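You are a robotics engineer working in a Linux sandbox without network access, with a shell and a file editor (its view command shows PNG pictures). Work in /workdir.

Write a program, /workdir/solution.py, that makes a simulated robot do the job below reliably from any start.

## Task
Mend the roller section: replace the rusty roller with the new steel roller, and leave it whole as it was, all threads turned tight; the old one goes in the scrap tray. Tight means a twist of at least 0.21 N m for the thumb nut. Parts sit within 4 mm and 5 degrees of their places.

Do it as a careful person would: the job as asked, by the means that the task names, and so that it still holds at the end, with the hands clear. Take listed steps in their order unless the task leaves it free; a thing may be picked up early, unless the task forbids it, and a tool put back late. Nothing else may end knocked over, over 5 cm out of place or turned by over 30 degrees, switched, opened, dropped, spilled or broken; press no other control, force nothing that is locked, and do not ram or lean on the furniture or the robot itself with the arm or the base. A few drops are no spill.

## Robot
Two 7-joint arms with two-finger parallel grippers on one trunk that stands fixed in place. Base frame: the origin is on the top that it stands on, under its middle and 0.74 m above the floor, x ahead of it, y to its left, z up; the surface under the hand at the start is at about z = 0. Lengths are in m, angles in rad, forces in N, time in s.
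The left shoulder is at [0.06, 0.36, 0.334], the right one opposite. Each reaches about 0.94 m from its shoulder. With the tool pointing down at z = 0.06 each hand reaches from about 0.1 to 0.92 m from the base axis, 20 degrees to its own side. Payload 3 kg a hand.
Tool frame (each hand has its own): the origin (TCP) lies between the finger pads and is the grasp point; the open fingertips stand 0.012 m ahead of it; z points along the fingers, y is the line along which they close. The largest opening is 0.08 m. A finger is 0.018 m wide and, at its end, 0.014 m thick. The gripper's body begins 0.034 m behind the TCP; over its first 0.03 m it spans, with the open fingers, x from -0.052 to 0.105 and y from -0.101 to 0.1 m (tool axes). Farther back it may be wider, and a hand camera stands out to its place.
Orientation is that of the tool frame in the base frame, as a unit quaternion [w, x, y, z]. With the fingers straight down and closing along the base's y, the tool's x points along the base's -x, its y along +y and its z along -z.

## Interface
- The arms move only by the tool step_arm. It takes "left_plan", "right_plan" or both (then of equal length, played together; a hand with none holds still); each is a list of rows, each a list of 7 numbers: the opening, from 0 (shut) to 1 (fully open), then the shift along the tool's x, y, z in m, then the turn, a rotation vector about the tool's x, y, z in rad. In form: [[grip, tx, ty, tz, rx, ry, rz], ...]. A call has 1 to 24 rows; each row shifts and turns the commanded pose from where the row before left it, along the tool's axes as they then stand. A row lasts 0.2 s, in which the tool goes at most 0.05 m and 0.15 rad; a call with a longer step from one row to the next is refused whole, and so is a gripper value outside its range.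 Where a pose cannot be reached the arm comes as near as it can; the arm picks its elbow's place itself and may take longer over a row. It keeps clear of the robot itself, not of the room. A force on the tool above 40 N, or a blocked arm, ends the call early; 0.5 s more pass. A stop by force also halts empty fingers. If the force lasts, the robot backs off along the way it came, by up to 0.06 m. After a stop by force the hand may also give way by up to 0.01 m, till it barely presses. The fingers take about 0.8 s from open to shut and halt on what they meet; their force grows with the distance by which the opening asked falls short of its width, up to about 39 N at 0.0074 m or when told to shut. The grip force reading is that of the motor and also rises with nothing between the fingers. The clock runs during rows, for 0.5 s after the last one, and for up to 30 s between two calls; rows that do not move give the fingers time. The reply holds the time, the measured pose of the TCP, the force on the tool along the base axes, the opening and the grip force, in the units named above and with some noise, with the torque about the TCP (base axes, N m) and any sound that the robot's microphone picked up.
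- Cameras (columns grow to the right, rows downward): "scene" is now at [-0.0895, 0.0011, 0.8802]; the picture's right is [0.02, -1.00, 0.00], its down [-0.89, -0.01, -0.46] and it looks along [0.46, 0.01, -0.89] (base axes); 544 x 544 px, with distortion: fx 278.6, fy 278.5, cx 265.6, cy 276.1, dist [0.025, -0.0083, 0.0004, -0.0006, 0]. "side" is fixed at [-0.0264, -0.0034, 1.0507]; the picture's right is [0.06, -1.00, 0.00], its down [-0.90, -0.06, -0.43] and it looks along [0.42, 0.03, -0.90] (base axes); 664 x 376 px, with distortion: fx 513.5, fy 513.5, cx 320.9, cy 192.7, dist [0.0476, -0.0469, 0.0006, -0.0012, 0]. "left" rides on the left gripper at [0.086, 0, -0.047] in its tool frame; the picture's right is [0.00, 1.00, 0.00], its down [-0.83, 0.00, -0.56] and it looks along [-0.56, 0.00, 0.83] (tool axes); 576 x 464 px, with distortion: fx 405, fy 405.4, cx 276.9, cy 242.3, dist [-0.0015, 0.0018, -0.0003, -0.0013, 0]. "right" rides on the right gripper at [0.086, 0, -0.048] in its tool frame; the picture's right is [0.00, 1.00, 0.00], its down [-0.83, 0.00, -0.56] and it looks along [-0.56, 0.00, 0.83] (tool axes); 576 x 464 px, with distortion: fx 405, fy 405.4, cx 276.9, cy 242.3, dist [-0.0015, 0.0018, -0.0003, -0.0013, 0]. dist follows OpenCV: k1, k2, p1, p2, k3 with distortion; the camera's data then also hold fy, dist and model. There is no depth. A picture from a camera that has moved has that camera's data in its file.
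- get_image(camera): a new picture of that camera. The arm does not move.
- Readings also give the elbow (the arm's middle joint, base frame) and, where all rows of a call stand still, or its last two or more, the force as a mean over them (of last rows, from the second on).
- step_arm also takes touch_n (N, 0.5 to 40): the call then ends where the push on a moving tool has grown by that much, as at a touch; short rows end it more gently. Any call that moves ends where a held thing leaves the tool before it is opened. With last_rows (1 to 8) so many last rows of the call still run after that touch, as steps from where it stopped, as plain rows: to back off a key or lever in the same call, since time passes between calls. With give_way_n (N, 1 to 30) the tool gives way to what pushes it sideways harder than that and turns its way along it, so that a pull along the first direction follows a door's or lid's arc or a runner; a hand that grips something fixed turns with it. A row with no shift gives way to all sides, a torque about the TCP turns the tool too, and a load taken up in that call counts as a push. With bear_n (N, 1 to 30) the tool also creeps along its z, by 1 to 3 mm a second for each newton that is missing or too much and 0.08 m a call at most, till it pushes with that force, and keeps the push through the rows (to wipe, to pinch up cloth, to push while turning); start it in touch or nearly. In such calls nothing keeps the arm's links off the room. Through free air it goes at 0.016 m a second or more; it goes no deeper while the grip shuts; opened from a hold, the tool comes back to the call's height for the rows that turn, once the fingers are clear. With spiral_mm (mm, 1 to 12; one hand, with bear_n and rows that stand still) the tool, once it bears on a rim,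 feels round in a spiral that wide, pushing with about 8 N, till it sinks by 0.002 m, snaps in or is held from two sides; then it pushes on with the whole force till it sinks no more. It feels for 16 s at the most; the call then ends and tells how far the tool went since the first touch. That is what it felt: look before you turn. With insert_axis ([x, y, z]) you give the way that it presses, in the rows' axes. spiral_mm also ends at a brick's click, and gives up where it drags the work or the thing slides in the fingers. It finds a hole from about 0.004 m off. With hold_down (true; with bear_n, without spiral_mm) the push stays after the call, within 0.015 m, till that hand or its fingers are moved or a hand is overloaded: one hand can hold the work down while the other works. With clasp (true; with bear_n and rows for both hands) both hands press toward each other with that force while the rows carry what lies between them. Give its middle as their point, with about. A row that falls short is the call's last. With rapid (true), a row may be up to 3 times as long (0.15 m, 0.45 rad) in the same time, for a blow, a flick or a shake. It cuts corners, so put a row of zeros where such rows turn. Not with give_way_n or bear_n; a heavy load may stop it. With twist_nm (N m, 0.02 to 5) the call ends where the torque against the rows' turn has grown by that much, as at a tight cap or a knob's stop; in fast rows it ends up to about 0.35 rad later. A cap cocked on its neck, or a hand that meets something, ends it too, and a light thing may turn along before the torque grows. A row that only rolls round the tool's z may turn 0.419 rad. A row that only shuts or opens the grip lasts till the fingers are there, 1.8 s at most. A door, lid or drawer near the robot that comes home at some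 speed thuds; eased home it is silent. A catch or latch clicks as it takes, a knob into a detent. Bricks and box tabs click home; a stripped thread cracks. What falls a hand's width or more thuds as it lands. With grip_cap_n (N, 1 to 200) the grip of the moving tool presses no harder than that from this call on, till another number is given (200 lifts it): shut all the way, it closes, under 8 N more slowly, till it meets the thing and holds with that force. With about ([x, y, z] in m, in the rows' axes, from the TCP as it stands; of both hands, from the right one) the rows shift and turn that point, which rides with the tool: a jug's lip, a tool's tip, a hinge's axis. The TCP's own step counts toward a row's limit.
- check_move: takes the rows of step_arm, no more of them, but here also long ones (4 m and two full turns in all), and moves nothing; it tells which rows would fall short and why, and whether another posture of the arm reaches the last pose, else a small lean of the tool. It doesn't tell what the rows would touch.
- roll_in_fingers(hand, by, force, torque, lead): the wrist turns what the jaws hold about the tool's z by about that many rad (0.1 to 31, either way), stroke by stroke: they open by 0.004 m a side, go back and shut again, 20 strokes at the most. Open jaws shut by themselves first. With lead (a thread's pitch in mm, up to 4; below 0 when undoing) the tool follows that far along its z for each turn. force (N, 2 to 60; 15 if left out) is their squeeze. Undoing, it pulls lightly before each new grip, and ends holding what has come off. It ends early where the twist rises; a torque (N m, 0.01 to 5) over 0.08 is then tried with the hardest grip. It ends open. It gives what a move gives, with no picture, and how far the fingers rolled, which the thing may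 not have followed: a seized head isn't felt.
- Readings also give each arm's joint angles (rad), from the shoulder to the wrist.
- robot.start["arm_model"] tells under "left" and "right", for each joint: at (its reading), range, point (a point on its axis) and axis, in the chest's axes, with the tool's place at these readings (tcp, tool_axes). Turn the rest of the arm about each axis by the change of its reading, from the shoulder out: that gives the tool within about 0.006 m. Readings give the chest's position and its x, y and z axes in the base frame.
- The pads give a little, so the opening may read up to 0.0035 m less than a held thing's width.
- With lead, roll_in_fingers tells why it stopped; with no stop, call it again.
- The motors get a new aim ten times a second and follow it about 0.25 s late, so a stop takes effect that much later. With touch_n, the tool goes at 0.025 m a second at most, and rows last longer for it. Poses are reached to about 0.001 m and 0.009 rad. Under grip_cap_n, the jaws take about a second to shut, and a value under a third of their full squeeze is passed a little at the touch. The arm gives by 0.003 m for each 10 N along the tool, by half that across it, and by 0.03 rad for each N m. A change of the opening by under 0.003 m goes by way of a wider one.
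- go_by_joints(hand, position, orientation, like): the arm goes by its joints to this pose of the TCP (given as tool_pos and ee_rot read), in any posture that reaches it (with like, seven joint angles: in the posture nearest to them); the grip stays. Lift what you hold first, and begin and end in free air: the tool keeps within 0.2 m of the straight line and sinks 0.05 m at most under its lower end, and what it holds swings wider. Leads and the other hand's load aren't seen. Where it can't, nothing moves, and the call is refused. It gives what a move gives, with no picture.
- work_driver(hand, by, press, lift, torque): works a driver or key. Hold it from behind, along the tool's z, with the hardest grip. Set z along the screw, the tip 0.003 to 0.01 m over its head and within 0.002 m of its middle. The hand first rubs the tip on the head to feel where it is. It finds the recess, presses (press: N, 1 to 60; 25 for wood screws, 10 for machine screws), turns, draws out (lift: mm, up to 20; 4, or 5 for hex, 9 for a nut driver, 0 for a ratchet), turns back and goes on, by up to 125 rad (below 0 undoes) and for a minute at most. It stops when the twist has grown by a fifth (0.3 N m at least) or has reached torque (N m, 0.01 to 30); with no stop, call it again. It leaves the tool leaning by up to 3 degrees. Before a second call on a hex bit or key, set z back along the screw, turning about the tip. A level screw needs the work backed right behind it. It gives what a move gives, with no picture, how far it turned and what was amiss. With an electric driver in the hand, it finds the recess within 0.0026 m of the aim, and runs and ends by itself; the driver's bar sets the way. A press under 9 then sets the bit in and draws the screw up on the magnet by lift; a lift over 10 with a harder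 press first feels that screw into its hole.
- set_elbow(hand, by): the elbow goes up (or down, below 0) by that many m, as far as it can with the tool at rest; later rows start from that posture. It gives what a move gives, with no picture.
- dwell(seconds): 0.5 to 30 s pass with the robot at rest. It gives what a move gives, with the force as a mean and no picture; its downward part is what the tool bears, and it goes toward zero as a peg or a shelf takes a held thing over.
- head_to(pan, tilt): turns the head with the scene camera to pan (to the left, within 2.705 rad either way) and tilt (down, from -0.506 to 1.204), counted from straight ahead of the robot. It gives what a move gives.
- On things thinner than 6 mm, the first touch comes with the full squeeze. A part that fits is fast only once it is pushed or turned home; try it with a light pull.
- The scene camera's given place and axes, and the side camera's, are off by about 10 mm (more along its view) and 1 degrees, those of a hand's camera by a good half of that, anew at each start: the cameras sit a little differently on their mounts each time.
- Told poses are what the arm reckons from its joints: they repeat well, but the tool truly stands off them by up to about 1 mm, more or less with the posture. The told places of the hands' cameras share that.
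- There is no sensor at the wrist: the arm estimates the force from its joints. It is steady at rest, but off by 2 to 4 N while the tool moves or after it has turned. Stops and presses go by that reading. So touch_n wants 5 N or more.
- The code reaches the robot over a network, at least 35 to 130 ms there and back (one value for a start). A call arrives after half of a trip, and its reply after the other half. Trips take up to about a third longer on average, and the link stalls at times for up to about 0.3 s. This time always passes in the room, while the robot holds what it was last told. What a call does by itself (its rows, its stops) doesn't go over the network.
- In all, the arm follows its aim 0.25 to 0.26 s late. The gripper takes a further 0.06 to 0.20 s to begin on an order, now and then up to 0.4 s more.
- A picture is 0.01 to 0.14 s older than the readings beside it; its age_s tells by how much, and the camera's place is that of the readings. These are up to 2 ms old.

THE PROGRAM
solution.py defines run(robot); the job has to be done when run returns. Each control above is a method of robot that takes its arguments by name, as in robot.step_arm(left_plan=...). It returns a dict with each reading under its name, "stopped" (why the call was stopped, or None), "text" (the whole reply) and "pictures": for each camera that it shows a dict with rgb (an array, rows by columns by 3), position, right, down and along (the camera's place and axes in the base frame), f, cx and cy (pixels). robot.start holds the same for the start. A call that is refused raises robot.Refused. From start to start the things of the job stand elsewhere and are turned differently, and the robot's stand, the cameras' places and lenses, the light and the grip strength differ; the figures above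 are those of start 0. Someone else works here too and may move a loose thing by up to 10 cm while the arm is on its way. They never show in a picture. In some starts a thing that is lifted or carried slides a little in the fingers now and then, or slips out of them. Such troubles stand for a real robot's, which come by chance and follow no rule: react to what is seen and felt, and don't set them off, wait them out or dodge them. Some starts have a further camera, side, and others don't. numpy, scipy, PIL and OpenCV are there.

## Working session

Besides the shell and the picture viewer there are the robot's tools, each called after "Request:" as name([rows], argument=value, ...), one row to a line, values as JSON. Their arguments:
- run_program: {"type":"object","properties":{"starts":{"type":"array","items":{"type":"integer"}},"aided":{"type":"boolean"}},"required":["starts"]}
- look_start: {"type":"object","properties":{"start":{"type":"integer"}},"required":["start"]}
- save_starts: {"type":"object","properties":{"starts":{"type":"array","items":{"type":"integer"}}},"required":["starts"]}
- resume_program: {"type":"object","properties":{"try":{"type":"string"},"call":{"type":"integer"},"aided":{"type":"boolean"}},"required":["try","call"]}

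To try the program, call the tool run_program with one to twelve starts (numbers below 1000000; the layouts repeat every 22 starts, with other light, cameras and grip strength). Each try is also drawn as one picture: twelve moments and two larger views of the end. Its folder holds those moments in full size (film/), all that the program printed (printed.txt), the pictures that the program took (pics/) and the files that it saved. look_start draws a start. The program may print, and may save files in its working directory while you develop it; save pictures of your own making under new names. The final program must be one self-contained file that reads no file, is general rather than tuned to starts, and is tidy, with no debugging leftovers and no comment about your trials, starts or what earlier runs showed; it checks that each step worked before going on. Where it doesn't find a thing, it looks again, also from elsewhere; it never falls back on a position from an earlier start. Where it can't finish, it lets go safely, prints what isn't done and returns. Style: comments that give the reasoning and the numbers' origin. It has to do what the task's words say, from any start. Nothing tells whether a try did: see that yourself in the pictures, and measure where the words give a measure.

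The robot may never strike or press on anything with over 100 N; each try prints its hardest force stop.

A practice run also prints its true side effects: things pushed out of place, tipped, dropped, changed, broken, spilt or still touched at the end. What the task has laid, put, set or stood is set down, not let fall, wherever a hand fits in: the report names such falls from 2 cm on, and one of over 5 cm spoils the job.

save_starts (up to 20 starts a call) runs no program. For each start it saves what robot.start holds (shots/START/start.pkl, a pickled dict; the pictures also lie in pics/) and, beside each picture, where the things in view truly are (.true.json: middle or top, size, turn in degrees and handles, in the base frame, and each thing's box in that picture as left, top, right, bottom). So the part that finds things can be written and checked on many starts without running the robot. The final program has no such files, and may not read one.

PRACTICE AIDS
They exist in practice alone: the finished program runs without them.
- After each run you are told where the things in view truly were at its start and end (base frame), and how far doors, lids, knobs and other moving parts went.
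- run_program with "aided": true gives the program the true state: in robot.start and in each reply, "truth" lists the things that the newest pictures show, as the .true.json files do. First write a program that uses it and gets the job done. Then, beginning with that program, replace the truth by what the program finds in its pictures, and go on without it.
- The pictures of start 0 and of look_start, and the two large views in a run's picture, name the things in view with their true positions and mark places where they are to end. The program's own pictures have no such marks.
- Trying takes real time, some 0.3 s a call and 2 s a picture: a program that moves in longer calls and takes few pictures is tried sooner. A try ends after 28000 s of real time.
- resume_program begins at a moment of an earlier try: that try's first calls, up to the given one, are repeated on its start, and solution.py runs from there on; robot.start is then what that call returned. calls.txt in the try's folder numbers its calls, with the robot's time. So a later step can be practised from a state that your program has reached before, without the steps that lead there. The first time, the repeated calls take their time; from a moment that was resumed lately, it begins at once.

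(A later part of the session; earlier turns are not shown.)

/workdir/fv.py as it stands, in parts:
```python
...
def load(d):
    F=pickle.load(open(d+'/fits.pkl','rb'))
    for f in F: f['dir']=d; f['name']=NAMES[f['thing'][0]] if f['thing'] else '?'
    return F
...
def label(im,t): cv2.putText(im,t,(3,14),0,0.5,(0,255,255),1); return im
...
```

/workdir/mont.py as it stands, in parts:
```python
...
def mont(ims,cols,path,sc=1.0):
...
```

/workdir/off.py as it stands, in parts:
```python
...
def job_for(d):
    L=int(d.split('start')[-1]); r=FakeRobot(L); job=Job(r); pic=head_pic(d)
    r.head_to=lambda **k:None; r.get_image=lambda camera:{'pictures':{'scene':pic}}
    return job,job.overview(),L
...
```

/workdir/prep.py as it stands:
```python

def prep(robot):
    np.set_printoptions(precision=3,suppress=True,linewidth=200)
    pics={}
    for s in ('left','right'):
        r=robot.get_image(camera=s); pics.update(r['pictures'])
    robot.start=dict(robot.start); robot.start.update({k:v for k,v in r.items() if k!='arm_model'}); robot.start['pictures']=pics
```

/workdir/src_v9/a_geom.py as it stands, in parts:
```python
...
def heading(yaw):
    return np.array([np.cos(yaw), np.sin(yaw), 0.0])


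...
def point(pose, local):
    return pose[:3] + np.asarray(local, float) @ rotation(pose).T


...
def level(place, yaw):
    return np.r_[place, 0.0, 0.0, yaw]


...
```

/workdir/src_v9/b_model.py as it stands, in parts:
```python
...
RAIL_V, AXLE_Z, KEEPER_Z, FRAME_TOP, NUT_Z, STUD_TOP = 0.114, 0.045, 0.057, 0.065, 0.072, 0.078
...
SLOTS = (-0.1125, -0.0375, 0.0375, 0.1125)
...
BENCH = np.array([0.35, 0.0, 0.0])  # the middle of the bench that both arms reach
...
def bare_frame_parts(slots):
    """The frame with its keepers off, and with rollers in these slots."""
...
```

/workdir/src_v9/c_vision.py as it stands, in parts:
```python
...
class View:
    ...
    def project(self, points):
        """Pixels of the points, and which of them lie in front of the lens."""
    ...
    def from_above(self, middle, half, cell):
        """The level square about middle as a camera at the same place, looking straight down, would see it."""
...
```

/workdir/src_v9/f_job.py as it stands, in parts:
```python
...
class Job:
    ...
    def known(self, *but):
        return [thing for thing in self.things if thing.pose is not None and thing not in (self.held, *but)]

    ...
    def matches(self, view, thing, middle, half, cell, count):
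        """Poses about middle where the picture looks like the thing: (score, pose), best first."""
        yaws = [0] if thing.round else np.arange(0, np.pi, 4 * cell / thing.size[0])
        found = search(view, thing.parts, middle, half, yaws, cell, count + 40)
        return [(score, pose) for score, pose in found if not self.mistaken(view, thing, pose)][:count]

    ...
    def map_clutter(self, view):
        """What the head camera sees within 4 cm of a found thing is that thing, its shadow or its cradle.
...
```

```bash
cd /workdir; cat off.py; cat t40.py; cat fv.py; cat mk.sh; cat e16.py e17.py
```

```text
"""offline Job on a logged head picture"""
from fv import *
class FakeRobot:
    class Refused(Exception): pass
    def __init__(s,L): s.start=pickle.load(open(f'/workdir/shots/{L%22}/start.pkl','rb'))
def head_pic(d):
    calls=[int(l.split()[0]) for l in open(d+'/calls.txt') if 'get_image' in l]
    return picture(d,calls[0],'scene')
def job_for(d):
    L=int(d.split('start')[-1]); r=FakeRobot(L); job=Job(r); pic=head_pic(d)
    r.head_to=lambda **k:None; r.get_image=lambda camera:{'pictures':{'scene':pic}}
    return job,job.overview(),L
def truths(L):
    import lay
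    fr,tr,nw,T=lay.layout(L%22)
    P=lambda t,z,add=0: None if t is None else level([*t['centre'][:2],z if z is not None else t['centre'][2]],np.radians(t['yaw']+add))
    return P(fr,0,90),P(tr,0.02),P(nw,None)
"""clutter maps: t40.py RUN_startN ..."""
from off import *
import multiprocessing as mp
def one(d):
    d='runs/'+d; F=load(d); job,view,L=job_for(d)
    first=next(f for f in F if all(p is not None for p in f['poses']) and f['by']!='calibrate' and f['name'].startswith('nut'))
    for t,p in zip(job.things,first['poses']): t.pose=p
    job.map_clutter(view); view.eye += (job.frame.pose - job.matches(view, job.frame, job.frame.pose[:3], 0.05, 0.003, 1)[0][1])[:3]; job.map_clutter(view)
    ab=view.from_above(BENCH,0.7,0.003); im=ab.rgb.astype(np.uint8).copy()
    for tree,c in ((job.low_clutter,(0,255,0)),(job.tall_clutter,(255,0,0))):
        px=ab.project(np.c_[tree.data,np.zeros(len(tree.data))])[0].round().astype(int); px=px[((px>=0)&(px<len(im))).all(axis=1)]
        im[px[:,1],px[:,0]]=c
    return label(np.rot90(im)[70:360].copy(),'L%d'%(L%22))
with mp.Pool(2) as p: R=p.map(one,sys.argv[1:])
mont(R,3,'v/a.png')
import pickle,json,glob,sys,time
import numpy as np,cv2
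from mont import mont
for f in sorted(glob.glob('/workdir/src/*.py')): exec(open(f).read())
np.set_printoptions(precision=4,suppress=True,linewidth=200)
NAMES=['frame','tray','old','new','nut0','nut1','keeper0','keeper1']
def load(d):
    F=pickle.load(open(d+'/fits.pkl','rb'))
    for f in F: f['dir']=d; f['name']=NAMES[f['thing'][0]] if f['thing'] else '?'
    return F
def picture(d,call,cam):
    calls=[int(l.split()[0]) for l in open(d+'/calls.txt') if 'get_image' in l]
    pics=sorted((p for p in glob.glob(d+'/pics/*.png') if '/000_' not in p),key=lambda p:int(p.split('/')[-1].split('_')[0]))
    p=pics[calls.index(call)-len(calls)]; assert cam in p
    j=json.load(open(p[:-4]+'.json')); j['rgb']=cv2.imread(p)[...,::-1].copy()
    return j
def partsof(f,i):
    return [bare_frame_parts(f['idle']) if f['idle'] else whole_frame_parts(),tray_parts(),roller_parts(),roller_parts(),nut_parts(),nut_parts(),keeper_parts(),keeper_parts()][i]
def view_of(f,occl=True):
    v=View(picture(f['dir'],*f['shot']),f['mount']); v.hand=compose(v.told,f['in_camera'])
    fingers=[Part(box([0,s*(f['gap']/2+0.016),0.011],[0.026,0.03,0.05])) for s in (-1,1)]
    v.hidden_by.append((fingers,v.hand)); i=f['thing'][0]
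    if f['by']=='check_hold': return v.within(v.hand)
    if f['held'] is not None: v.hidden_by.append((partsof(f,f['held']),compose(v.hand,f['in_hand'])))
    if f['idle'] and occl: v.hidden_by+=[(partsof(f,k),p) for k,p in enumerate(f['poses']) if p is not None and k not in (i,1,f['held'])]
    return v
def draw(view,parts,pose,sc=1,crop=None):
    places,pixels,normals,which=outline(view,parts,pose); miss=edge_offsets(view,parts,pixels,normals,which,2)
    im=cv2.resize(view.rgb.astype(np.uint8),None,fx=sc,fy=sc,interpolation=cv2.INTER_CUBIC)
    for p,m in zip(pixels,miss):
        c=(0,255,0) if abs(m)<0.7 else (0,120,255) if abs(m)<1.5 else (255,0,0) if np.isfinite(m) else (255,0,255)
        cv2.circle(im,tuple(np.round(((p+0.5)*sc-0.5)*16).astype(int)),20,c,-1,cv2.LINE_AA,4)
    if crop:
        c=np.clip((view.project(pose[None,:3])[0][0]*sc).astype(int),crop,np.array(im.shape[1::-1])-crop); im=im[c[1]-crop:c[1]+crop,c[0]-crop:c[0]+crop].copy()
    return im
def label(im,t): cv2.putText(im,t,(3,14),0,0.5,(0,255,255),1); return im
def best_per_shot(F):
    B={}
    for f in F:
        k=(f['dir'],f['shot'],f['name'])
        if k not in B or f['out'][2]>B[k]['out'][2]: B[k]=f
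    return list(B.values())
def truth_of(f,name,near):
    N={'new':'steel roller','old':'rusty roller','frame':'roller section frame','tray':'scrap tray','nut':'thumb nut','keeper':'yellow keeper bar'}[name.rstrip('01')]
    T=[t for t in f['truth'] if t['name']==N and 'centre' in t]
    if not T: return None
    t=min(T,key=lambda t:np.linalg.norm(np.array(t['centre'])-near[:3]))
    yaw=np.radians(t['yaw']+(90 if name.rstrip('01') in('frame','keeper') else 0)); yaw=near[5]+wrap(yaw-near[5],np.pi)
    return np.r_[np.array(t['centre'])*([1,1,0] if name=='frame' else 1),0,0,yaw],t['tilt']
def per(v,parts,pose):
    _,px,n,w=outline(v,parts,pose); m=edge_offsets(v,parts,px,n,w,2)
    return ' '.join('%d:%d/%d'%(i,(abs(m[w==i])<1.5).sum(),(w==i).sum()) for i in np.unique(w))
#!/bin/bash
cd /workdir; cat src/*.py $@ > solution.py; python3 -m py_compile solution.py && python3 -m pyflakes solution.py 2>/dev/null | grep -v redefinition; wc -l solution.py
from ed import *
J='src/f_job.py'; A='src/d_arm.py'
sub(A,'''    def twisted(self):''','''    def cramped(self, place):
        return apart(place, self.shoulder) < NEAREST

    def twisted(self):''')
sub(J,'''        if thing.round:
            guess[3:5] = guess[3] - wrap(guess[3], np.pi / 2), 0
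        share, pose = refine(view, thing.parts, guess, slack)
        if self.sunk(thing, pose) and not thing.round:
            # A reflection can pass for an edge, so that the thing seems thinner and farther. Hold its height at first.
            _, pose = refine(view, thing.parts, guess, slack * [1, 1, 0, 0, 0, 1])
            pose, _, share = fit([view], thing.parts, pose, slack, reaches=REACHES[4:])
''','''        if thing.round:
            guess[3:5] = guess[3] - wrap(guess[3], np.pi / 2), 0
        share, pose = refine(view, thing.parts, guess, slack)
        if on_edge(guess) and thing in self.keepers:
            # Its holes are then in the shade. Its body alone proves less, and must not win over a good flat fit.
            share, pose = refine(view, thing.parts[:1], guess, slack)
            share -= 0.07
        elif self.sunk(thing, pose) and not thing.round:
            # A reflection can pass for an edge, so that the thing seems thinner and farther. Hold its height at first.
            _, pose = refine(view, thing.parts, guess, slack * [1, 1, 0, 0, 0, 1])
            pose, _, share = fit([view], thing.parts, pose, slack, reaches=REACHES[4:])
''',
'''        if on_edge(pose):
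            # Toppled toward its collar, a nut lies right side up.
            shifts = [side * 0.025 * rotation(pose)[:, 2] * FLAT for side in (-1, 1)]
            return sorted(shifts, key=lambda shift: -min(self.room(pose[:3] + shift, but=thing), 0.012))
        spine, shifts = point(pose, thing.spine(not thing.round)), []
''','''        spine, shifts = point(pose, thing.spine(not thing.round)), []
        if on_edge(pose):
            # Toppled toward its collar, a nut lies right side up.
            shifts = [side * 0.025 * rotation(pose)[:, 2] * FLAT for side in (-1, 1)]
            return sorted(shifts, key=lambda shift: -min(*self.room(spine + shift, but=thing), 0.02))
''',
'''                goal = self.approach(thing, grips, 0)
                still''','''                standing, way = thing.pose, shift / np.linalg.norm(shift)
                goal = self.approach(thing, grips, 0)
                if on_edge(standing):
                    # Pressed on all its top it would only slide, so the tips take just 3.5 mm of its brink.
                    brink = (thing.parts[0].corners @ rotation(standing).T @ way).max()
                    arm.shift(way * (brink - 0.0035 + abs(way @ rotation(goal)) @ TIPS))
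                still''',
'''LEAD = PITCH''','''TIPS = np.array([0.009, 0.014, 0])  # how far the shut fingertips stand out from the hand's axis
LEAD = PITCH''',
'''        for arm in self.arms_for(thing.pose, *goals):
''','''        for arm in sorted(self.arms_for(thing.pose, *goals), key=lambda arm: arm.cramped(thing.pose)):
''',
'''            if leaning or abs(self.in_hand[0] + thing.holds[0][0]) > 0.022:
                self.park()
''','''            if leaning or abs(self.in_hand[0] + thing.holds[0][0]) > 0.022:
                self.park()
            elif goals and self.arm.cramped(goals[0]) and not self.serves(goals[0]):
                # Close to its own shoulder an arm may jam at its joints' ends, so the other one takes over.
                self.park()
''',
'''        # The arm that will put the thing back must reach it too.
        strain = arm.strain(places) + self.arms_for(point(self.frame.pose, thing.seat[:3]))[0].strain(places)
''','''        # The arm that will take the thing on to its goal must reach it too.
        goal = self.tray.pose if thing is self.old else compose(self.frame.pose, thing.seat)
        strain = arm.strain(places) + self.arms_for(goal)[0].strain(places)
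''',
'''        arm.go(moved(at_height(arm.pose, max(arm.pose[2], CARRY)), arm.retreat(arm.pose)), step=0.01)
        if afresh or arm.twisted():
''','''        arm.shift(max(CARRY - arm.pose[2], 0) * UP + arm.retreat(arm.pose))
        # An arm that has not got there is jammed. It comes free by its joints, for which the hand must be empty.
        jammed = arm.pose[2] < CARRY - 0.02
        if jammed and self.held:
            self.release()
        if afresh or jammed or arm.twisted():
''',
'''        if self.held:
            self.arm.feel(at_height(self.arm.pose, 0), 6, step=0.002)
            self.let_go(self.held)
''','''        if self.held:
            self.release()
''',
'''    def set_down(self, hand):''','''    def release(self):
        """The last resort: the load is set down on whatever lies under it."""
        self.arm.feel(at_height(self.arm.pose, 0), 6, step=0.002)
        self.held.pose = compose(self.arm.pose, self.in_hand)
        self.let_go(self.held)

    def set_down(self, hand):''')
from ed import *
J='src/f_job.py'
sub(J,'''            elif goals and self.arm.cramped(goals[0]) and not self.serves(goals[0]):
                # Close to its own shoulder an arm may jam at its joints' ends, so the other one takes over.
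                self.park()
''','',
'''            # What is held in one of its spare holds is laid in the open and taken anew.
''','''            # What is in a spare hold or in the wrong hand is laid in the open and taken anew.
''',
'''            if leaning or abs(self.in_hand[0] + thing.holds[0][0]) > 0.022:
''','''            if leaning or abs(self.in_hand[0] + thing.holds[0][0]) > 0.022 or self.relays(goals):
''',
'''            tries = [(thing.holds, goals)] + [''','''            tries = [(thing.holds, () if self.relays(goals) else goals)] + [''',
'''    def pick_up(self, thing, goals):''','''    def relays(self, goals):
        """True if the other arm should go on to the goals. Close to its shoulder, one may jam at its joints' ends."""
        return any(self.arm.cramped(goal) and not self.serves(goal) for goal in goals[:1])

    def pick_up(self, thing, goals):''')
```

```bash
cd /workdir; export OMP_NUM_THREADS=1; cat > t50.py <<'E'
"""state at a call + band both arms reach: t50.py RUN_startN:call ..."""
from off import *
import multiprocessing as mp
def state(spec):
    d,c=spec.split(':'); c=int(c); d='runs/'+d; F=load(d); job,view,L=job_for(d)
    first=next(f for f in F if all(p is not None for p in f['poses']) and f['by']!='calibrate' and f['name'].startswith('nut'))
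    for t,p in zip(job.things,first['poses']): t.pose=p
    job.map_clutter(view); view.eye += (job.frame.pose - job.matches(view, job.frame, job.frame.pose[:3], 0.05, 0.003, 1)[0][1])[:3]; job.map_clutter(view)
    f=[f for f in F if f['shot'][0]<=c][-1]
    for t,p in zip(job.things,f['poses']): t.pose=p
    job.idle=f['idle']; job.frame.parts=bare_frame_parts(job.idle)
    slot=[u for u in SLOTS if u not in job.idle][0]
    job.old.seat=job.new.seat=level([slot,0,AXLE_Z],np.pi/2)
    return job,view,L,f
def one(spec):
    job,view,L,f=state(spec)
    ab=view.from_above(BENCH,0.7,0.003); im=ab.rgb.astype(np.uint8).copy()
    def dots(P,c):
        px=ab.project(np.c_[P[:,:2],np.zeros(len(P))])[0].round().astype(int); px=px[((px>=0)&(px<len(im))).all(axis=1)]
        im[px[:,1],px[:,0]]=c
    dots(job.low_clutter.data,(0,255,0)); dots(job.tall_clutter.data,(255,0,0))
    for a in job.arms:
        for r,c in((0.33,(255,255,0)),(0.78,(0,255,255))):
            dots(np.array([a.shoulder+r*heading(t) for t in np.linspace(-3.14,3.14,900)]),c)
    for t in job.known():
        g=np.array([[x,y,0] for x in np.linspace(-.5,.5,90) for y in(-.5,.5)]+[[x,y,0] for y in np.linspace(-.5,.5,90) for x in(-.5,.5)])*t.size
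        dots(point(t.pose,g),(255,0,255))
    return label(cv2.resize(np.rot90(im)[90:360].copy(),None,fx=1.5,fy=1.5),'L%d'%(L%22))
if __name__=='__main__':
    with mp.Pool(2) as p: R=p.map(one,sys.argv[1:])
    mont(R,2,'v/a.png')
E
python t50.py 046_start347:319 046_start341:329 046_start342:367 046_start334:292
```

```text
(no output)
```

View /workdir/v/a.png

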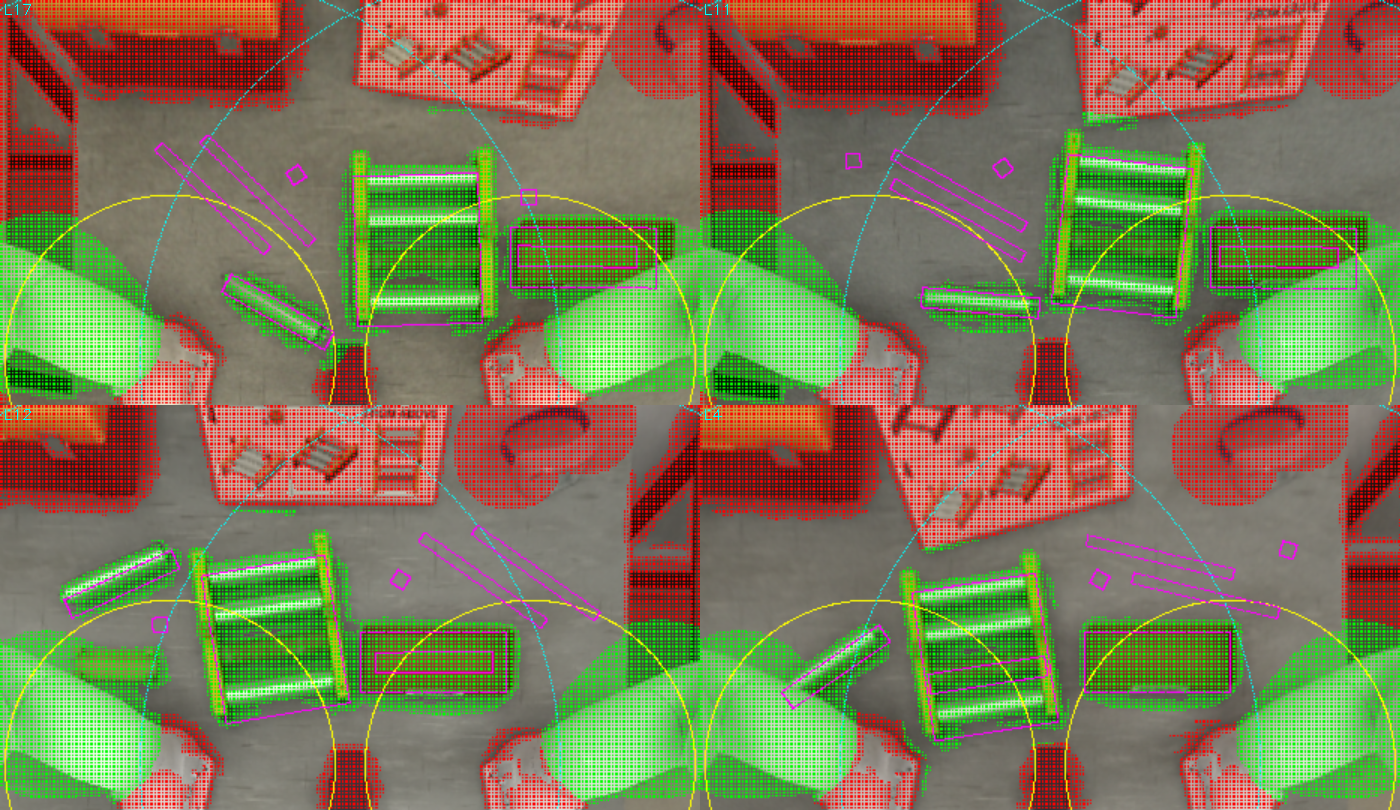

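```bash
cd /workdir; ls runs/043_start325 | head; sed -n 325,358p runs/043_start325/calls.txt; cat cl.py; cat res2.py; cat r323.py; for d in runs/*; do s=${d##*start}; if [ $((s%22)) -eq 17 ]; then echo $d $(ls $d | tr '\n' ' '); fi; done
```

```text
calls.txt
film
film.png
pics
printed.txt
solution.py
325 655.4 s step_arm
326 656.4 s step_arm
327 657.3 s check_move
328 662.8 s step_arm
329 665.5 s step_arm
330 665.6 s get_image
331 665.9 s get_image
332 667.5 s step_arm
333 670.5 s step_arm
334 674.5 s step_arm
335 675.6 s step_arm
336 677.6 s step_arm
337 678.6 s step_arm
338 679.6 s step_arm
339 680.4 s step_arm
340 681.5 s step_arm
341 682.3 s step_arm
342 683.3 s step_arm
343 684.1 s step_arm
344 685.2 s step_arm
345 686.0 s step_arm
346 687.0 s step_arm
347 687.9 s step_arm
348 688.9 s step_arm
349 689.7 s step_arm
350 690.5 s step_arm
351 691.3 s step_arm
352 692.6 s go_by_joints
353 696.4 s go_by_joints
354 698.7 s go_by_joints
355 701.0 s go_by_joints
356 703.3 s go_by_joints
357 706.0 s go_by_joints
"""offline Job for a clean run (no fits.pkl): calibrates from its pictures"""
from off import *
import os,lay
def shots(d):
    calls=[int(l.split()[0]) for l in open(d+'/calls.txt') if 'get_image' in l]
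    pics=sorted((p for p in glob.glob(d+'/pics/*.png') if '/000_' not in p),key=lambda p:int(p.split('/')[-1].split('_')[0]))
    return [(c,p.split('_')[-1][:-4]) for c,p in zip(calls,pics)]
def hand_view(job,d,call,gap=0.04):
    cam=dict(shots(d))[call]; arm=job.arms[cam=='right']
    pic=picture(d,call,cam); arm.robot.get_image=lambda camera:{'pictures':{cam:pic}}; arm.gap=gap; job.arm=arm
    return arm
def clean_job(d):
    job,view,L=job_for(d); fr,tr,nw=truths(L); job.frame.pose,job.tray.pose,job.new.pose=fr,tr,nw
    job.frame.pose[5]=wrap(job.frame.pose[5],np.pi)
    if not os.path.exists(d+'/mounts.pkl'):
        S=[s for s in shots(d) if s[1]!='scene']; M={}
        for k in (0,6):
            views=[hand_view(job,d,c,0.08).look() for c,_ in S[k:k+6]]
            frame,M[S[k][1]],share=fit(views,job.frame.parts,job.frame.pose,[0.01,0.01,0.001,0.002,0.002,0.03],np.zeros(6),[0.006]*3+[0.012]*3); print(S[k],share,frame)
        pickle.dump((M,frame),open(d+'/mounts.pkl','wb'))
    M,job.frame.pose=pickle.load(open(d+'/mounts.pkl','rb'))
    for a in job.arms: a.mount=M[a.side]
    job.map_clutter(view)
    job.idle=[u for u in SLOTS if u!=SLOTS[1]]; job.frame.parts=bare_frame_parts(job.idle)
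    job.old.seat=job.new.seat=level([SLOTS[1],0,AXLE_Z],np.pi/2)
    for t in (job.old,*job.keepers,*job.nuts): t.pose=compose(job.frame.pose,t.seat)
    return job
"""resume builder for clean runs: build(job, call, side, steps, extras)"""
from cl import *
import base64,zlib,subprocess
def build(job,call,side,steps,*extra):
    st=dict(poses=[t.pose for t in job.things],held=None,in_hand=None,idle=job.idle,mounts={a.side:a.mount for a in job.arms},low=job.low_clutter.data.astype(np.float16),tall=job.tall_clutter.data.astype(np.float16),side=side,steps=steps,call=call)
    code=open('res.py').read().split("code='''")[1].split("'''%base64")[0]%base64.b64encode(zlib.compress(pickle.dumps(st)))
    open('/tmp/res_part.py','w').write(code)
    r=subprocess.run(['./mk.sh','dbg.py','prep.py','/tmp/res_part.py',*extra],capture_output=True,text=True); print(r.stdout,r.stderr)
from res2 import *
d='runs/043_start323'; job=clean_job(d); K=job.keepers[0]; K.handled=True
job.new.pose=job.old.pose; job.old.pose=level([0.267,-0.454,0.024],1.57)
job.nuts[0].pose=level([0.347,-0.36,0.0075],0); job.nuts[1].pose=level([0.362,0.04,0.0075],0)
K.pose=level([0.39,0.21,0.007],2.3)
if len(sys.argv)>1:
  for c in (423,426,438,450,453):
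    hand_view(job,d,c); v=job.look(K); t=time.process_time()
    s,p=job.best_fit(v,K,np.array([0.36,0.17,0.007]),0.2,0.003)
    print(c,round(s,2),p,job.measure(v,K,p)[0],'cpu %.1f'%(time.process_time()-t))
build(job,423,'left','fetch:keeper0','x2.py')
runs/036_start215 calls.txt film film.png fits.pkl log.txt pics printed.txt solution.py
runs/039_start237 calls.txt film film.png fits.pkl log.txt pics printed.txt solution.py
runs/040_start237 calls.txt film film.png fits.pkl log.txt pics printed.txt solution.py
runs/041_start259 calls.txt film film.png fits.pkl log.txt pics printed.txt solution.py
runs/042_start259 calls.txt film film.png pics printed.txt solution.py
runs/043_start325 calls.txt film film.png pics printed.txt solution.py
runs/046_start347 calls.txt film film.png fits.pkl log.txt pics printed.txt solution.py
```

```bash
cd /workdir; for r in 036_start215 039_start237 041_start259; do echo "### $r"; awk '/put_on new roller/{f=1} /put_on keeper/{f=0} f' runs/$r/log.txt | grep -v unreach | sed -E 's/ +/ /g' | cut -c1-200 | head -40; done; cat runs/042_start259/printed.txt
```

```text
### 036_start215
### 039_start237
### 041_start259
[ 278 572] put_on new roller left
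[ 290 600] measure new roller 0.93 [ 0.158 0.1443 0.0272 0. -0.0058 1.0464] d [-0.1 -0.4 -0.2 -0. -5.9 -2.8] ERR [ 0. -0.7 -0.8] -0.0 tilt 0 | 0:63/71 1:15/15 2:71/72 3:15/15 4:11/11 5:7/11
[ 293 606] measure new roller 0.92 [ 0.158 0.1439 0.0284 0. -0.0003 1.0469] d [-0.1 -0.4 1.2 0. 5.5 0.5] ERR [-0. -1.1 0.4] -0.0 tilt 0 | 0:84/84 2:73/85 3:42/42 5:15/19
[ 307 620] grasp new roller [ 0.1405 0.1138 0.0339 -0.001 -0.0017 1.049 ] in [ 0.035 0. -0.005 -0. -0. 0. ] gap 0.0396 F 35.1 q [ 1.4 0.4 -0. 2.4 0. 0.3 0.3]
[ 314 632] check_hold new roller True 0.92 [35. -0.2 -5.9 -0. 4.2 -2.3] ERR [-0. -0.4 -0.2] -0.7 tilt 1 | 0:70/72 2:59/73 3:70/70 5:41/45
[ 315 632] measure frame 0.83 [ 0.2816 -0.1351 0.0002 0.0009 -0.0005 0.0301] d [-0.1 -0.3 0.1 0.5 -0.3 1.4] ERR [-0.4 -1.1 0.2] -0.3 tilt 0 | 0:12/12 1:13/14 4:4/4 6:33/33 7:22/24 8:32/32 10:4/4 12:23
[ 323 646] Trouble: the new roller did not touch down.
[ 323 646] recover right
[ 324 648] put_on new roller right
[ 327 650] check_hold new roller True 0.91 [34.9 -0.2 -6. -0. 5.4 -3.1] ERR [-0.6 -0.3 0. ] -0.2 tilt 0 | 0:72/73 2:59/73 3:70/70 5:38/45
[ 328 650] measure frame 0.83 [ 0.2814 -0.1348 0.0002 0.0013 -0.0008 0.0299] d [-0.2 0.3 0. 0.4 -0.3 -0.2] ERR [-0.6 -0.8 0.2] -0.3 tilt 0 | 0:13/13 1:13/13 4:3/3 6:33/33 7:22/24 8:32/32 10:3/3 12:23/
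[ 334 661] Trouble: the new roller did not touch down.
[ 334 661] recover right
[ 335 662] park right
[ 335 662] free_spots new roller [ 0.37 0.365 -2.3253] room 0.166
[ 340 682] stop: the force on the tool changed by as m z 0.0260 F [-0.3, 0.5, -2.5] grip 0.0396 35.3
[ 341 683] stop: the force on the tool changed by as m z 0.0260 F [-0.3, 0.1, -3.6] grip 0.0396 34.7
[ 350 705] put_on new roller -
[ 356 720] measure new roller 0.88 [ 0.3708 0.366 0.0196 -0.0011 -0.0043 0.8119] d [ 0.5 0.7 -0.8 0. 3. -1.4] ERR [ 0.8 0. -0.4] -0.5 tilt 0 | 0:48/64 1:17/17 2:64/64 3:9/11 4:6/8 5:2/2
[ 359 724] measure new roller 0.94 [ 0.3703 0.3658 0.0193 -0.0011 -0.0053 0.8122] d [-0.5 -0.3 -0.4 -0. -1.1 0.3] ERR [ 0.3 -0.2 -0.7] -0.5 tilt 0 | 0:67/75 1:39/39 2:70/74 4:36/38
[ 373 738] grasp new roller [ 0.3945 0.3918 0.0248 -0.0029 0.0034 -2.336 ] in [ 0.035 0. -0.005 0. -0.005 -3.142] gap 0.0396 F 35.3 q [ 0.1 0.3 -0. 2.8 0.4 0. -2.7]
[ 379 749] check_hold new roller True 0.94 [ 35.9 0.1 -5.6 -0. -22.7 -3139.4] ERR [-0.2 -0.4 -0.1] -0.4 tilt 1 | 0:55/57 1:66/66 2:57/58 4:57/71
[ 380 749] measure frame 0.84 [ 0.2825 -0.1347 -0.0003 0.0013 -0.0015 0.0285] d [ 1. 0.1 -0.6 0. -0.6 -1.4] ERR [ 0.5 -0.7 -0.3] -0.4 tilt 0 | 0:26/28 1:20/20 4:3/3 6:32/32 7:21/24 8:33/33 10:3/3 12:1
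[ 386 758] stop: the force on the tool changed by as m z 0.0497 F [-0.3, 1.4, -3.7] grip 0.0396 35.0
[ 387 760] stop: the force on the tool changed by as m z 0.0497 F [1.6, 0.0, -3.1] grip 0.0396 34.6
[ 387 760] seat new roller off [-1.2 0.1 0.4] q [ 1. 0.4 0.2 2.4 -0.2 0.3 -0.2]
[ 392 767] measure new roller 1.00 [ 0.2455 -0.1368 0.0448 -0.0067 0.0001 1.5963] d [ 0.6 0.3 -0.2 0. -1.3 -2.2] ERR [ 0.5 0.2 -0.2] -0.5 tilt 0 | 0:70/70 1:14/14 2:69/69 3:14/14
[ 392 767] confirm new roller off [-0.9 -0.5 0.2 -5.3 1.4]
[0.2427, -0.1019, 0.0789] [2.485, -0.157, -1.731, 2.93, -0.724, 0.243, -3.288]
every row is in reach
None [0.2432, -0.1018, 0.0704] [-0.1, -0.3, -3.8] [2.827, -0.131, -2.061, 2.929, -0.681, 0.19, -3.316] 0.0396
[]
None [0.2432, -0.1018, 0.0704] [-0.1, 0.0, -4.2] [2.826, -0.131, -2.061, 2.929, -0.679, 0.19, -3.316] 0.0396
[]
None [0.2432, -0.1018, 0.0704] [0.0, 0.0, -4.2] [2.826, -0.131, -2.061, 2.929, -0.679, 0.19, -3.316] 0.0396
[]
None [0.2432, -0.1018, 0.0704] [-0.1, 0.1, -4.2] [2.826, -0.131, -2.061, 2.929, -0.679, 0.19, -3.316] 0.0396
[]
```

View /workdir/runs/043_start325/film.png

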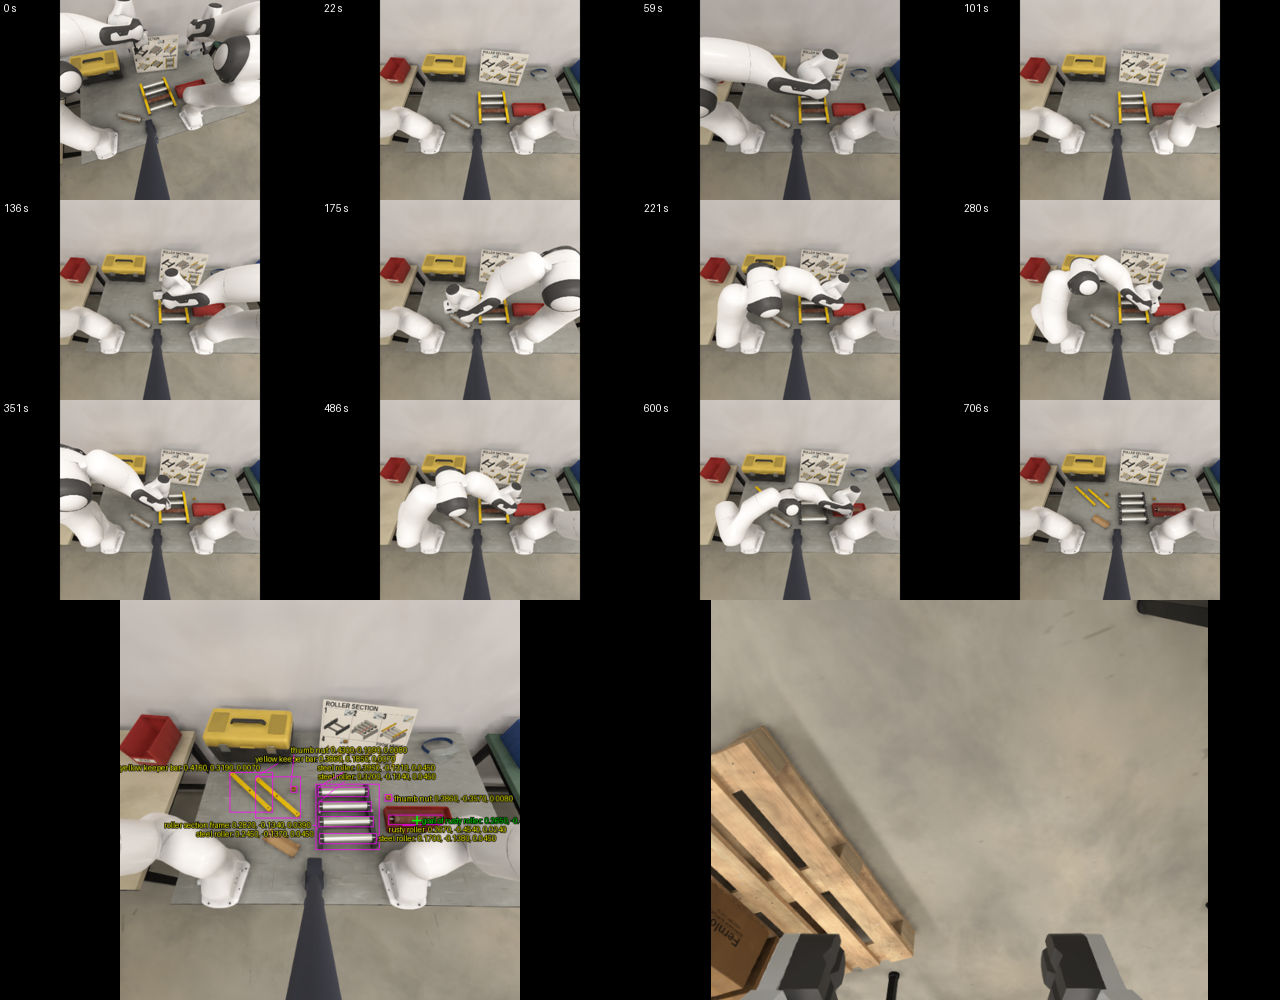

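```bash
cd /workdir; for d in runs/0[34]*; do s=${d##*start}; L=$((s%22)); case $L in 2|3|4|7|9|11|12|15|17|19) if [ -f $d/log.txt ]; then grep -h -E "seat new roller|grasp new roller" $d/log.txt | sed -E 's/ +/ /g; s/in \[.*gap.*q/q/' | tail -2 | tr '\n' ' ' | sed "s|^|L$L ${d#runs/} |" | cut -c1-260; echo; fi;; esac; done | grep -v '^$' | sort -V
```

```text
L2 039_start244 [ 352 696] grasp new roller [ 0.3589 0.2634 0.0341 -0.0017 -0.0011 2.0244] q [ 0.9 0.9 0.2 1.6 -0.3 0.7 -0.7] [ 368 718] seat new roller off [ 0.1 -0.7 -0.3] q [ 0.4 0.3 0.7 2.7 -0.8 0.3 -3. ] 
L3 030_start179 [ 351 672] grasp new roller [ 0.3657 0.3547 0.0334 0.002 -0.006 1.8446] q [ 1. 1.2 0.2 1. -0.2 1. -0.6] [ 361 688] seat new roller off [ 0.3 -0.1 -0.4] q [ 0.9 0.3 0.2 2.5 -0.2 0.3 -0.4] 
L3 039_start245 [ 357 738] grasp new roller [ 0.3657 0.3552 0.0321 -0.002 -0.004 1.8474] q [ 1. 1.2 0.2 1. -0.2 1. -0.6] [ 372 760] seat new roller off [ 0. -0.4 -0.5] q [ 0.9 0.3 0.2 2.5 -0.2 0.3 -0.4] 
L4 030_start180 [ 379 667] grasp new roller [ 0.2801 0.3907 0.0323 -0.0001 0.0045 2.1544] q [ 1.3 1.2 -0. 0.9 0. 1. -0.9] [ 390 684] seat new roller off [-0.2 -0.2 0.9] q [ 1.2 0.4 -0. 2.5 0.1 0.3 -0.6] 
L4 041_start246 [ 326 644] grasp new roller [ 0.2837 0.3872 0.0331 -0.0044 -0.0046 2.1624] q [ 1.3 1.2 -0.1 1. 0.1 1. -0.9] [ 341 663] seat new roller off [0.5 0.2 0.4] q [ 1.3 0.4 -0.1 2.5 0.2 0.3 -0.7] 
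L7 030_start183 [ 362 647] grasp new roller [ 0.3378 0.2423 0.0339 -0.0025 0.0031 1.789 ] q [ 0.9 0.8 0.2 1.7 -0.3 0.7 -0.5] [ 373 666] seat new roller off [ 0. -0.8 0.4] q [ 0.2 0.3 0.7 2.7 -0.9 0.3 -3.2] 
L7 039_start249 [ 331 652] grasp new roller [ 0.3398 0.2404 0.0328 0.0025 -0.0031 1.7862] q [ 0.9 0.8 0.2 1.7 -0.3 0.6 -0.5] [ 352 694] seat new roller off [0.1 0.8 0.2] q [-0.4 0.9 1.2 2.6 -1.4 0.8 -2.8] 
L9 035_start207 [ 358 713] grasp new roller [ 0.3533 0.3487 0.0319 -0.0069 0.0022 1.7962] q [ 1. 1.1 0.2 1.1 -0.3 1. -0.5] [ 373 735] seat new roller off [ 0.6 -0.3 0.1] q [ 0.9 0.3 0.2 2.6 -0.2 0.2 -0.3] 
L9 041_start251 [ 353 699] grasp new roller [ 0.3552 0.3491 0.033 -0.0003 -0.0028 1.8034] q [ 1. 1.1 0.2 1.1 -0.2 1. -0.5] [ 364 716] seat new roller off [0.1 1. 1.2] q [ 0.9 0.3 0.2 2.6 -0.1 0.1 -0.4] 
L11 041_start253 [ 332 670] grasp new roller [ 0.1722 0.1037 0.0331 -0.0001 0.0028 1.4732] q [ 1.5 0.4 -0.1 2.4 0.2 0.3 -0.3] [ 348 698] seat new roller off [0.8 0.4 0.4] q [ 2.5 -0.6 -2. 2.8 -1.4 0.6 -2.8] 
L11 046_start341 [ 802 1372] grasp new roller [ 0.3215 0.3208 0.0255 0.0062 -0.0011 0.9926] q [ 1.3 1. -0.1 1.4 0.1 0.8 0.1] [ 829 1412] grasp new roller [ 0.321 0.3217 0.0252 0.0018 -0.001 0.9944] q [ 1.2 1. -0.1 1.4 0.1 0.8 0.2] 
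L12 030_start188 [ 341 647] grasp new roller [ 0.4077 0.4889 0.0249 0.0043 -0.0067 -1.145 ] q [ 1.3 -0.9 -2. 2.6 -1.5 0.8 -0.5] [ 357 670] seat new roller off [ 0.2 0.1 -0.6] q [ 2.3 -1. -1.8 2.7 -1.6 1. -2.7] 
L12 041_start254 [ 522 1026] grasp new roller [ 0.406 0.4898 0.025 -0.0061 -0.0015 -1.1361] q [-0.1 0.3 -0.2 2.7 0.6 0.1 -1.9] [ 538 1048] seat new roller off [ 0.6 -0.2 -0.1] q [ 0.8 0.2 0. 2.9 -0.2 0.2 -3.5] 
L12 046_start342 [ 981 1644] grasp new roller [ 0.432 0.6525 0.0258 -0.0005 0.0044 -1.1605] q [-0.8 0.4 0.1 2.4 -0.2 0.3 -1.7] [1010 1687] grasp new roller [ 0.4319 0.6519 0.0254 0.0017 0.0011 -1.1649] q [-0.8 0.4 0.1 2.4 -0.2 0.3 -1.7] 
L15 035_start213 [ 332 631] grasp new roller [ 0.1724 0.1411 0.0249 0.0001 -0.0028 1.5284] q [ 1.2 0.5 0.1 2.3 -0.2 0.3 -0.1] [ 348 655] seat new roller off [ 0.3 0.1 -0.5] q [-0.5 0.6 1.1 2.7 -1.3 0.5 -3. ] 
L15 041_start257 [ 477 775] grasp new roller [0.1711 0.14 0.0255 0. 0. 1.5142] q [ 1.2 0.5 0.1 2.3 -0.1 0.3 -0.1] [ 493 801] seat new roller off [0.7 0.1 0.1] q [-0.5 0.6 1.1 2.7 -1.3 0.5 -3. ] 
L17 041_start259 [ 373 738] grasp new roller [ 0.3945 0.3918 0.0248 -0.0029 0.0034 -2.336 ] q [ 0.1 0.3 -0. 2.8 0.4 0. -2.7] [ 387 760] seat new roller off [-1.2 0.1 0.4] q [ 1. 0.4 0.2 2.4 -0.2 0.3 -0.2] 
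L17 046_start347 [ 930 1635] grasp new roller [ 0.3283 0.3434 0.0246 0.0019 -0.0006 0.6618] q [ 1.3 1.1 -0.1 1.2 0.1 0.9 0.5] [ 959 1696] grasp new roller [0.3277 0.3445 0.0256 0.0051 0.0025 0.6707] q [ 1.3 1.1 -0.1 1.2 0.1 0.9 0.5] 
L19 039_start239 [ 374 722] grasp new roller [ 0.4792 0.3827 0.0249 -0.0037 0.0015 -2.3988] q [ 0.3 0.4 -0.3 2.6 0.5 0.2 -2.9] [ 390 746] seat new roller off [-1.2 -0.1 -0.2] q [ 1.2 0.2 0. 2.8 -0.1 0.1 -3.4] 
L19 041_start261 [ 325 647] grasp new roller [0.43 0.3368 0.0256 0.0003 0.0063 0.7491] q [ 0.4 0.3 -0.2 2.7 0.6 0.1 0.4] [ 341 674] seat new roller off [-0.2 -0.2 -0.5] q [ 1.2 0.2 0. 2.8 -0. 0.1 -3.4] 
```

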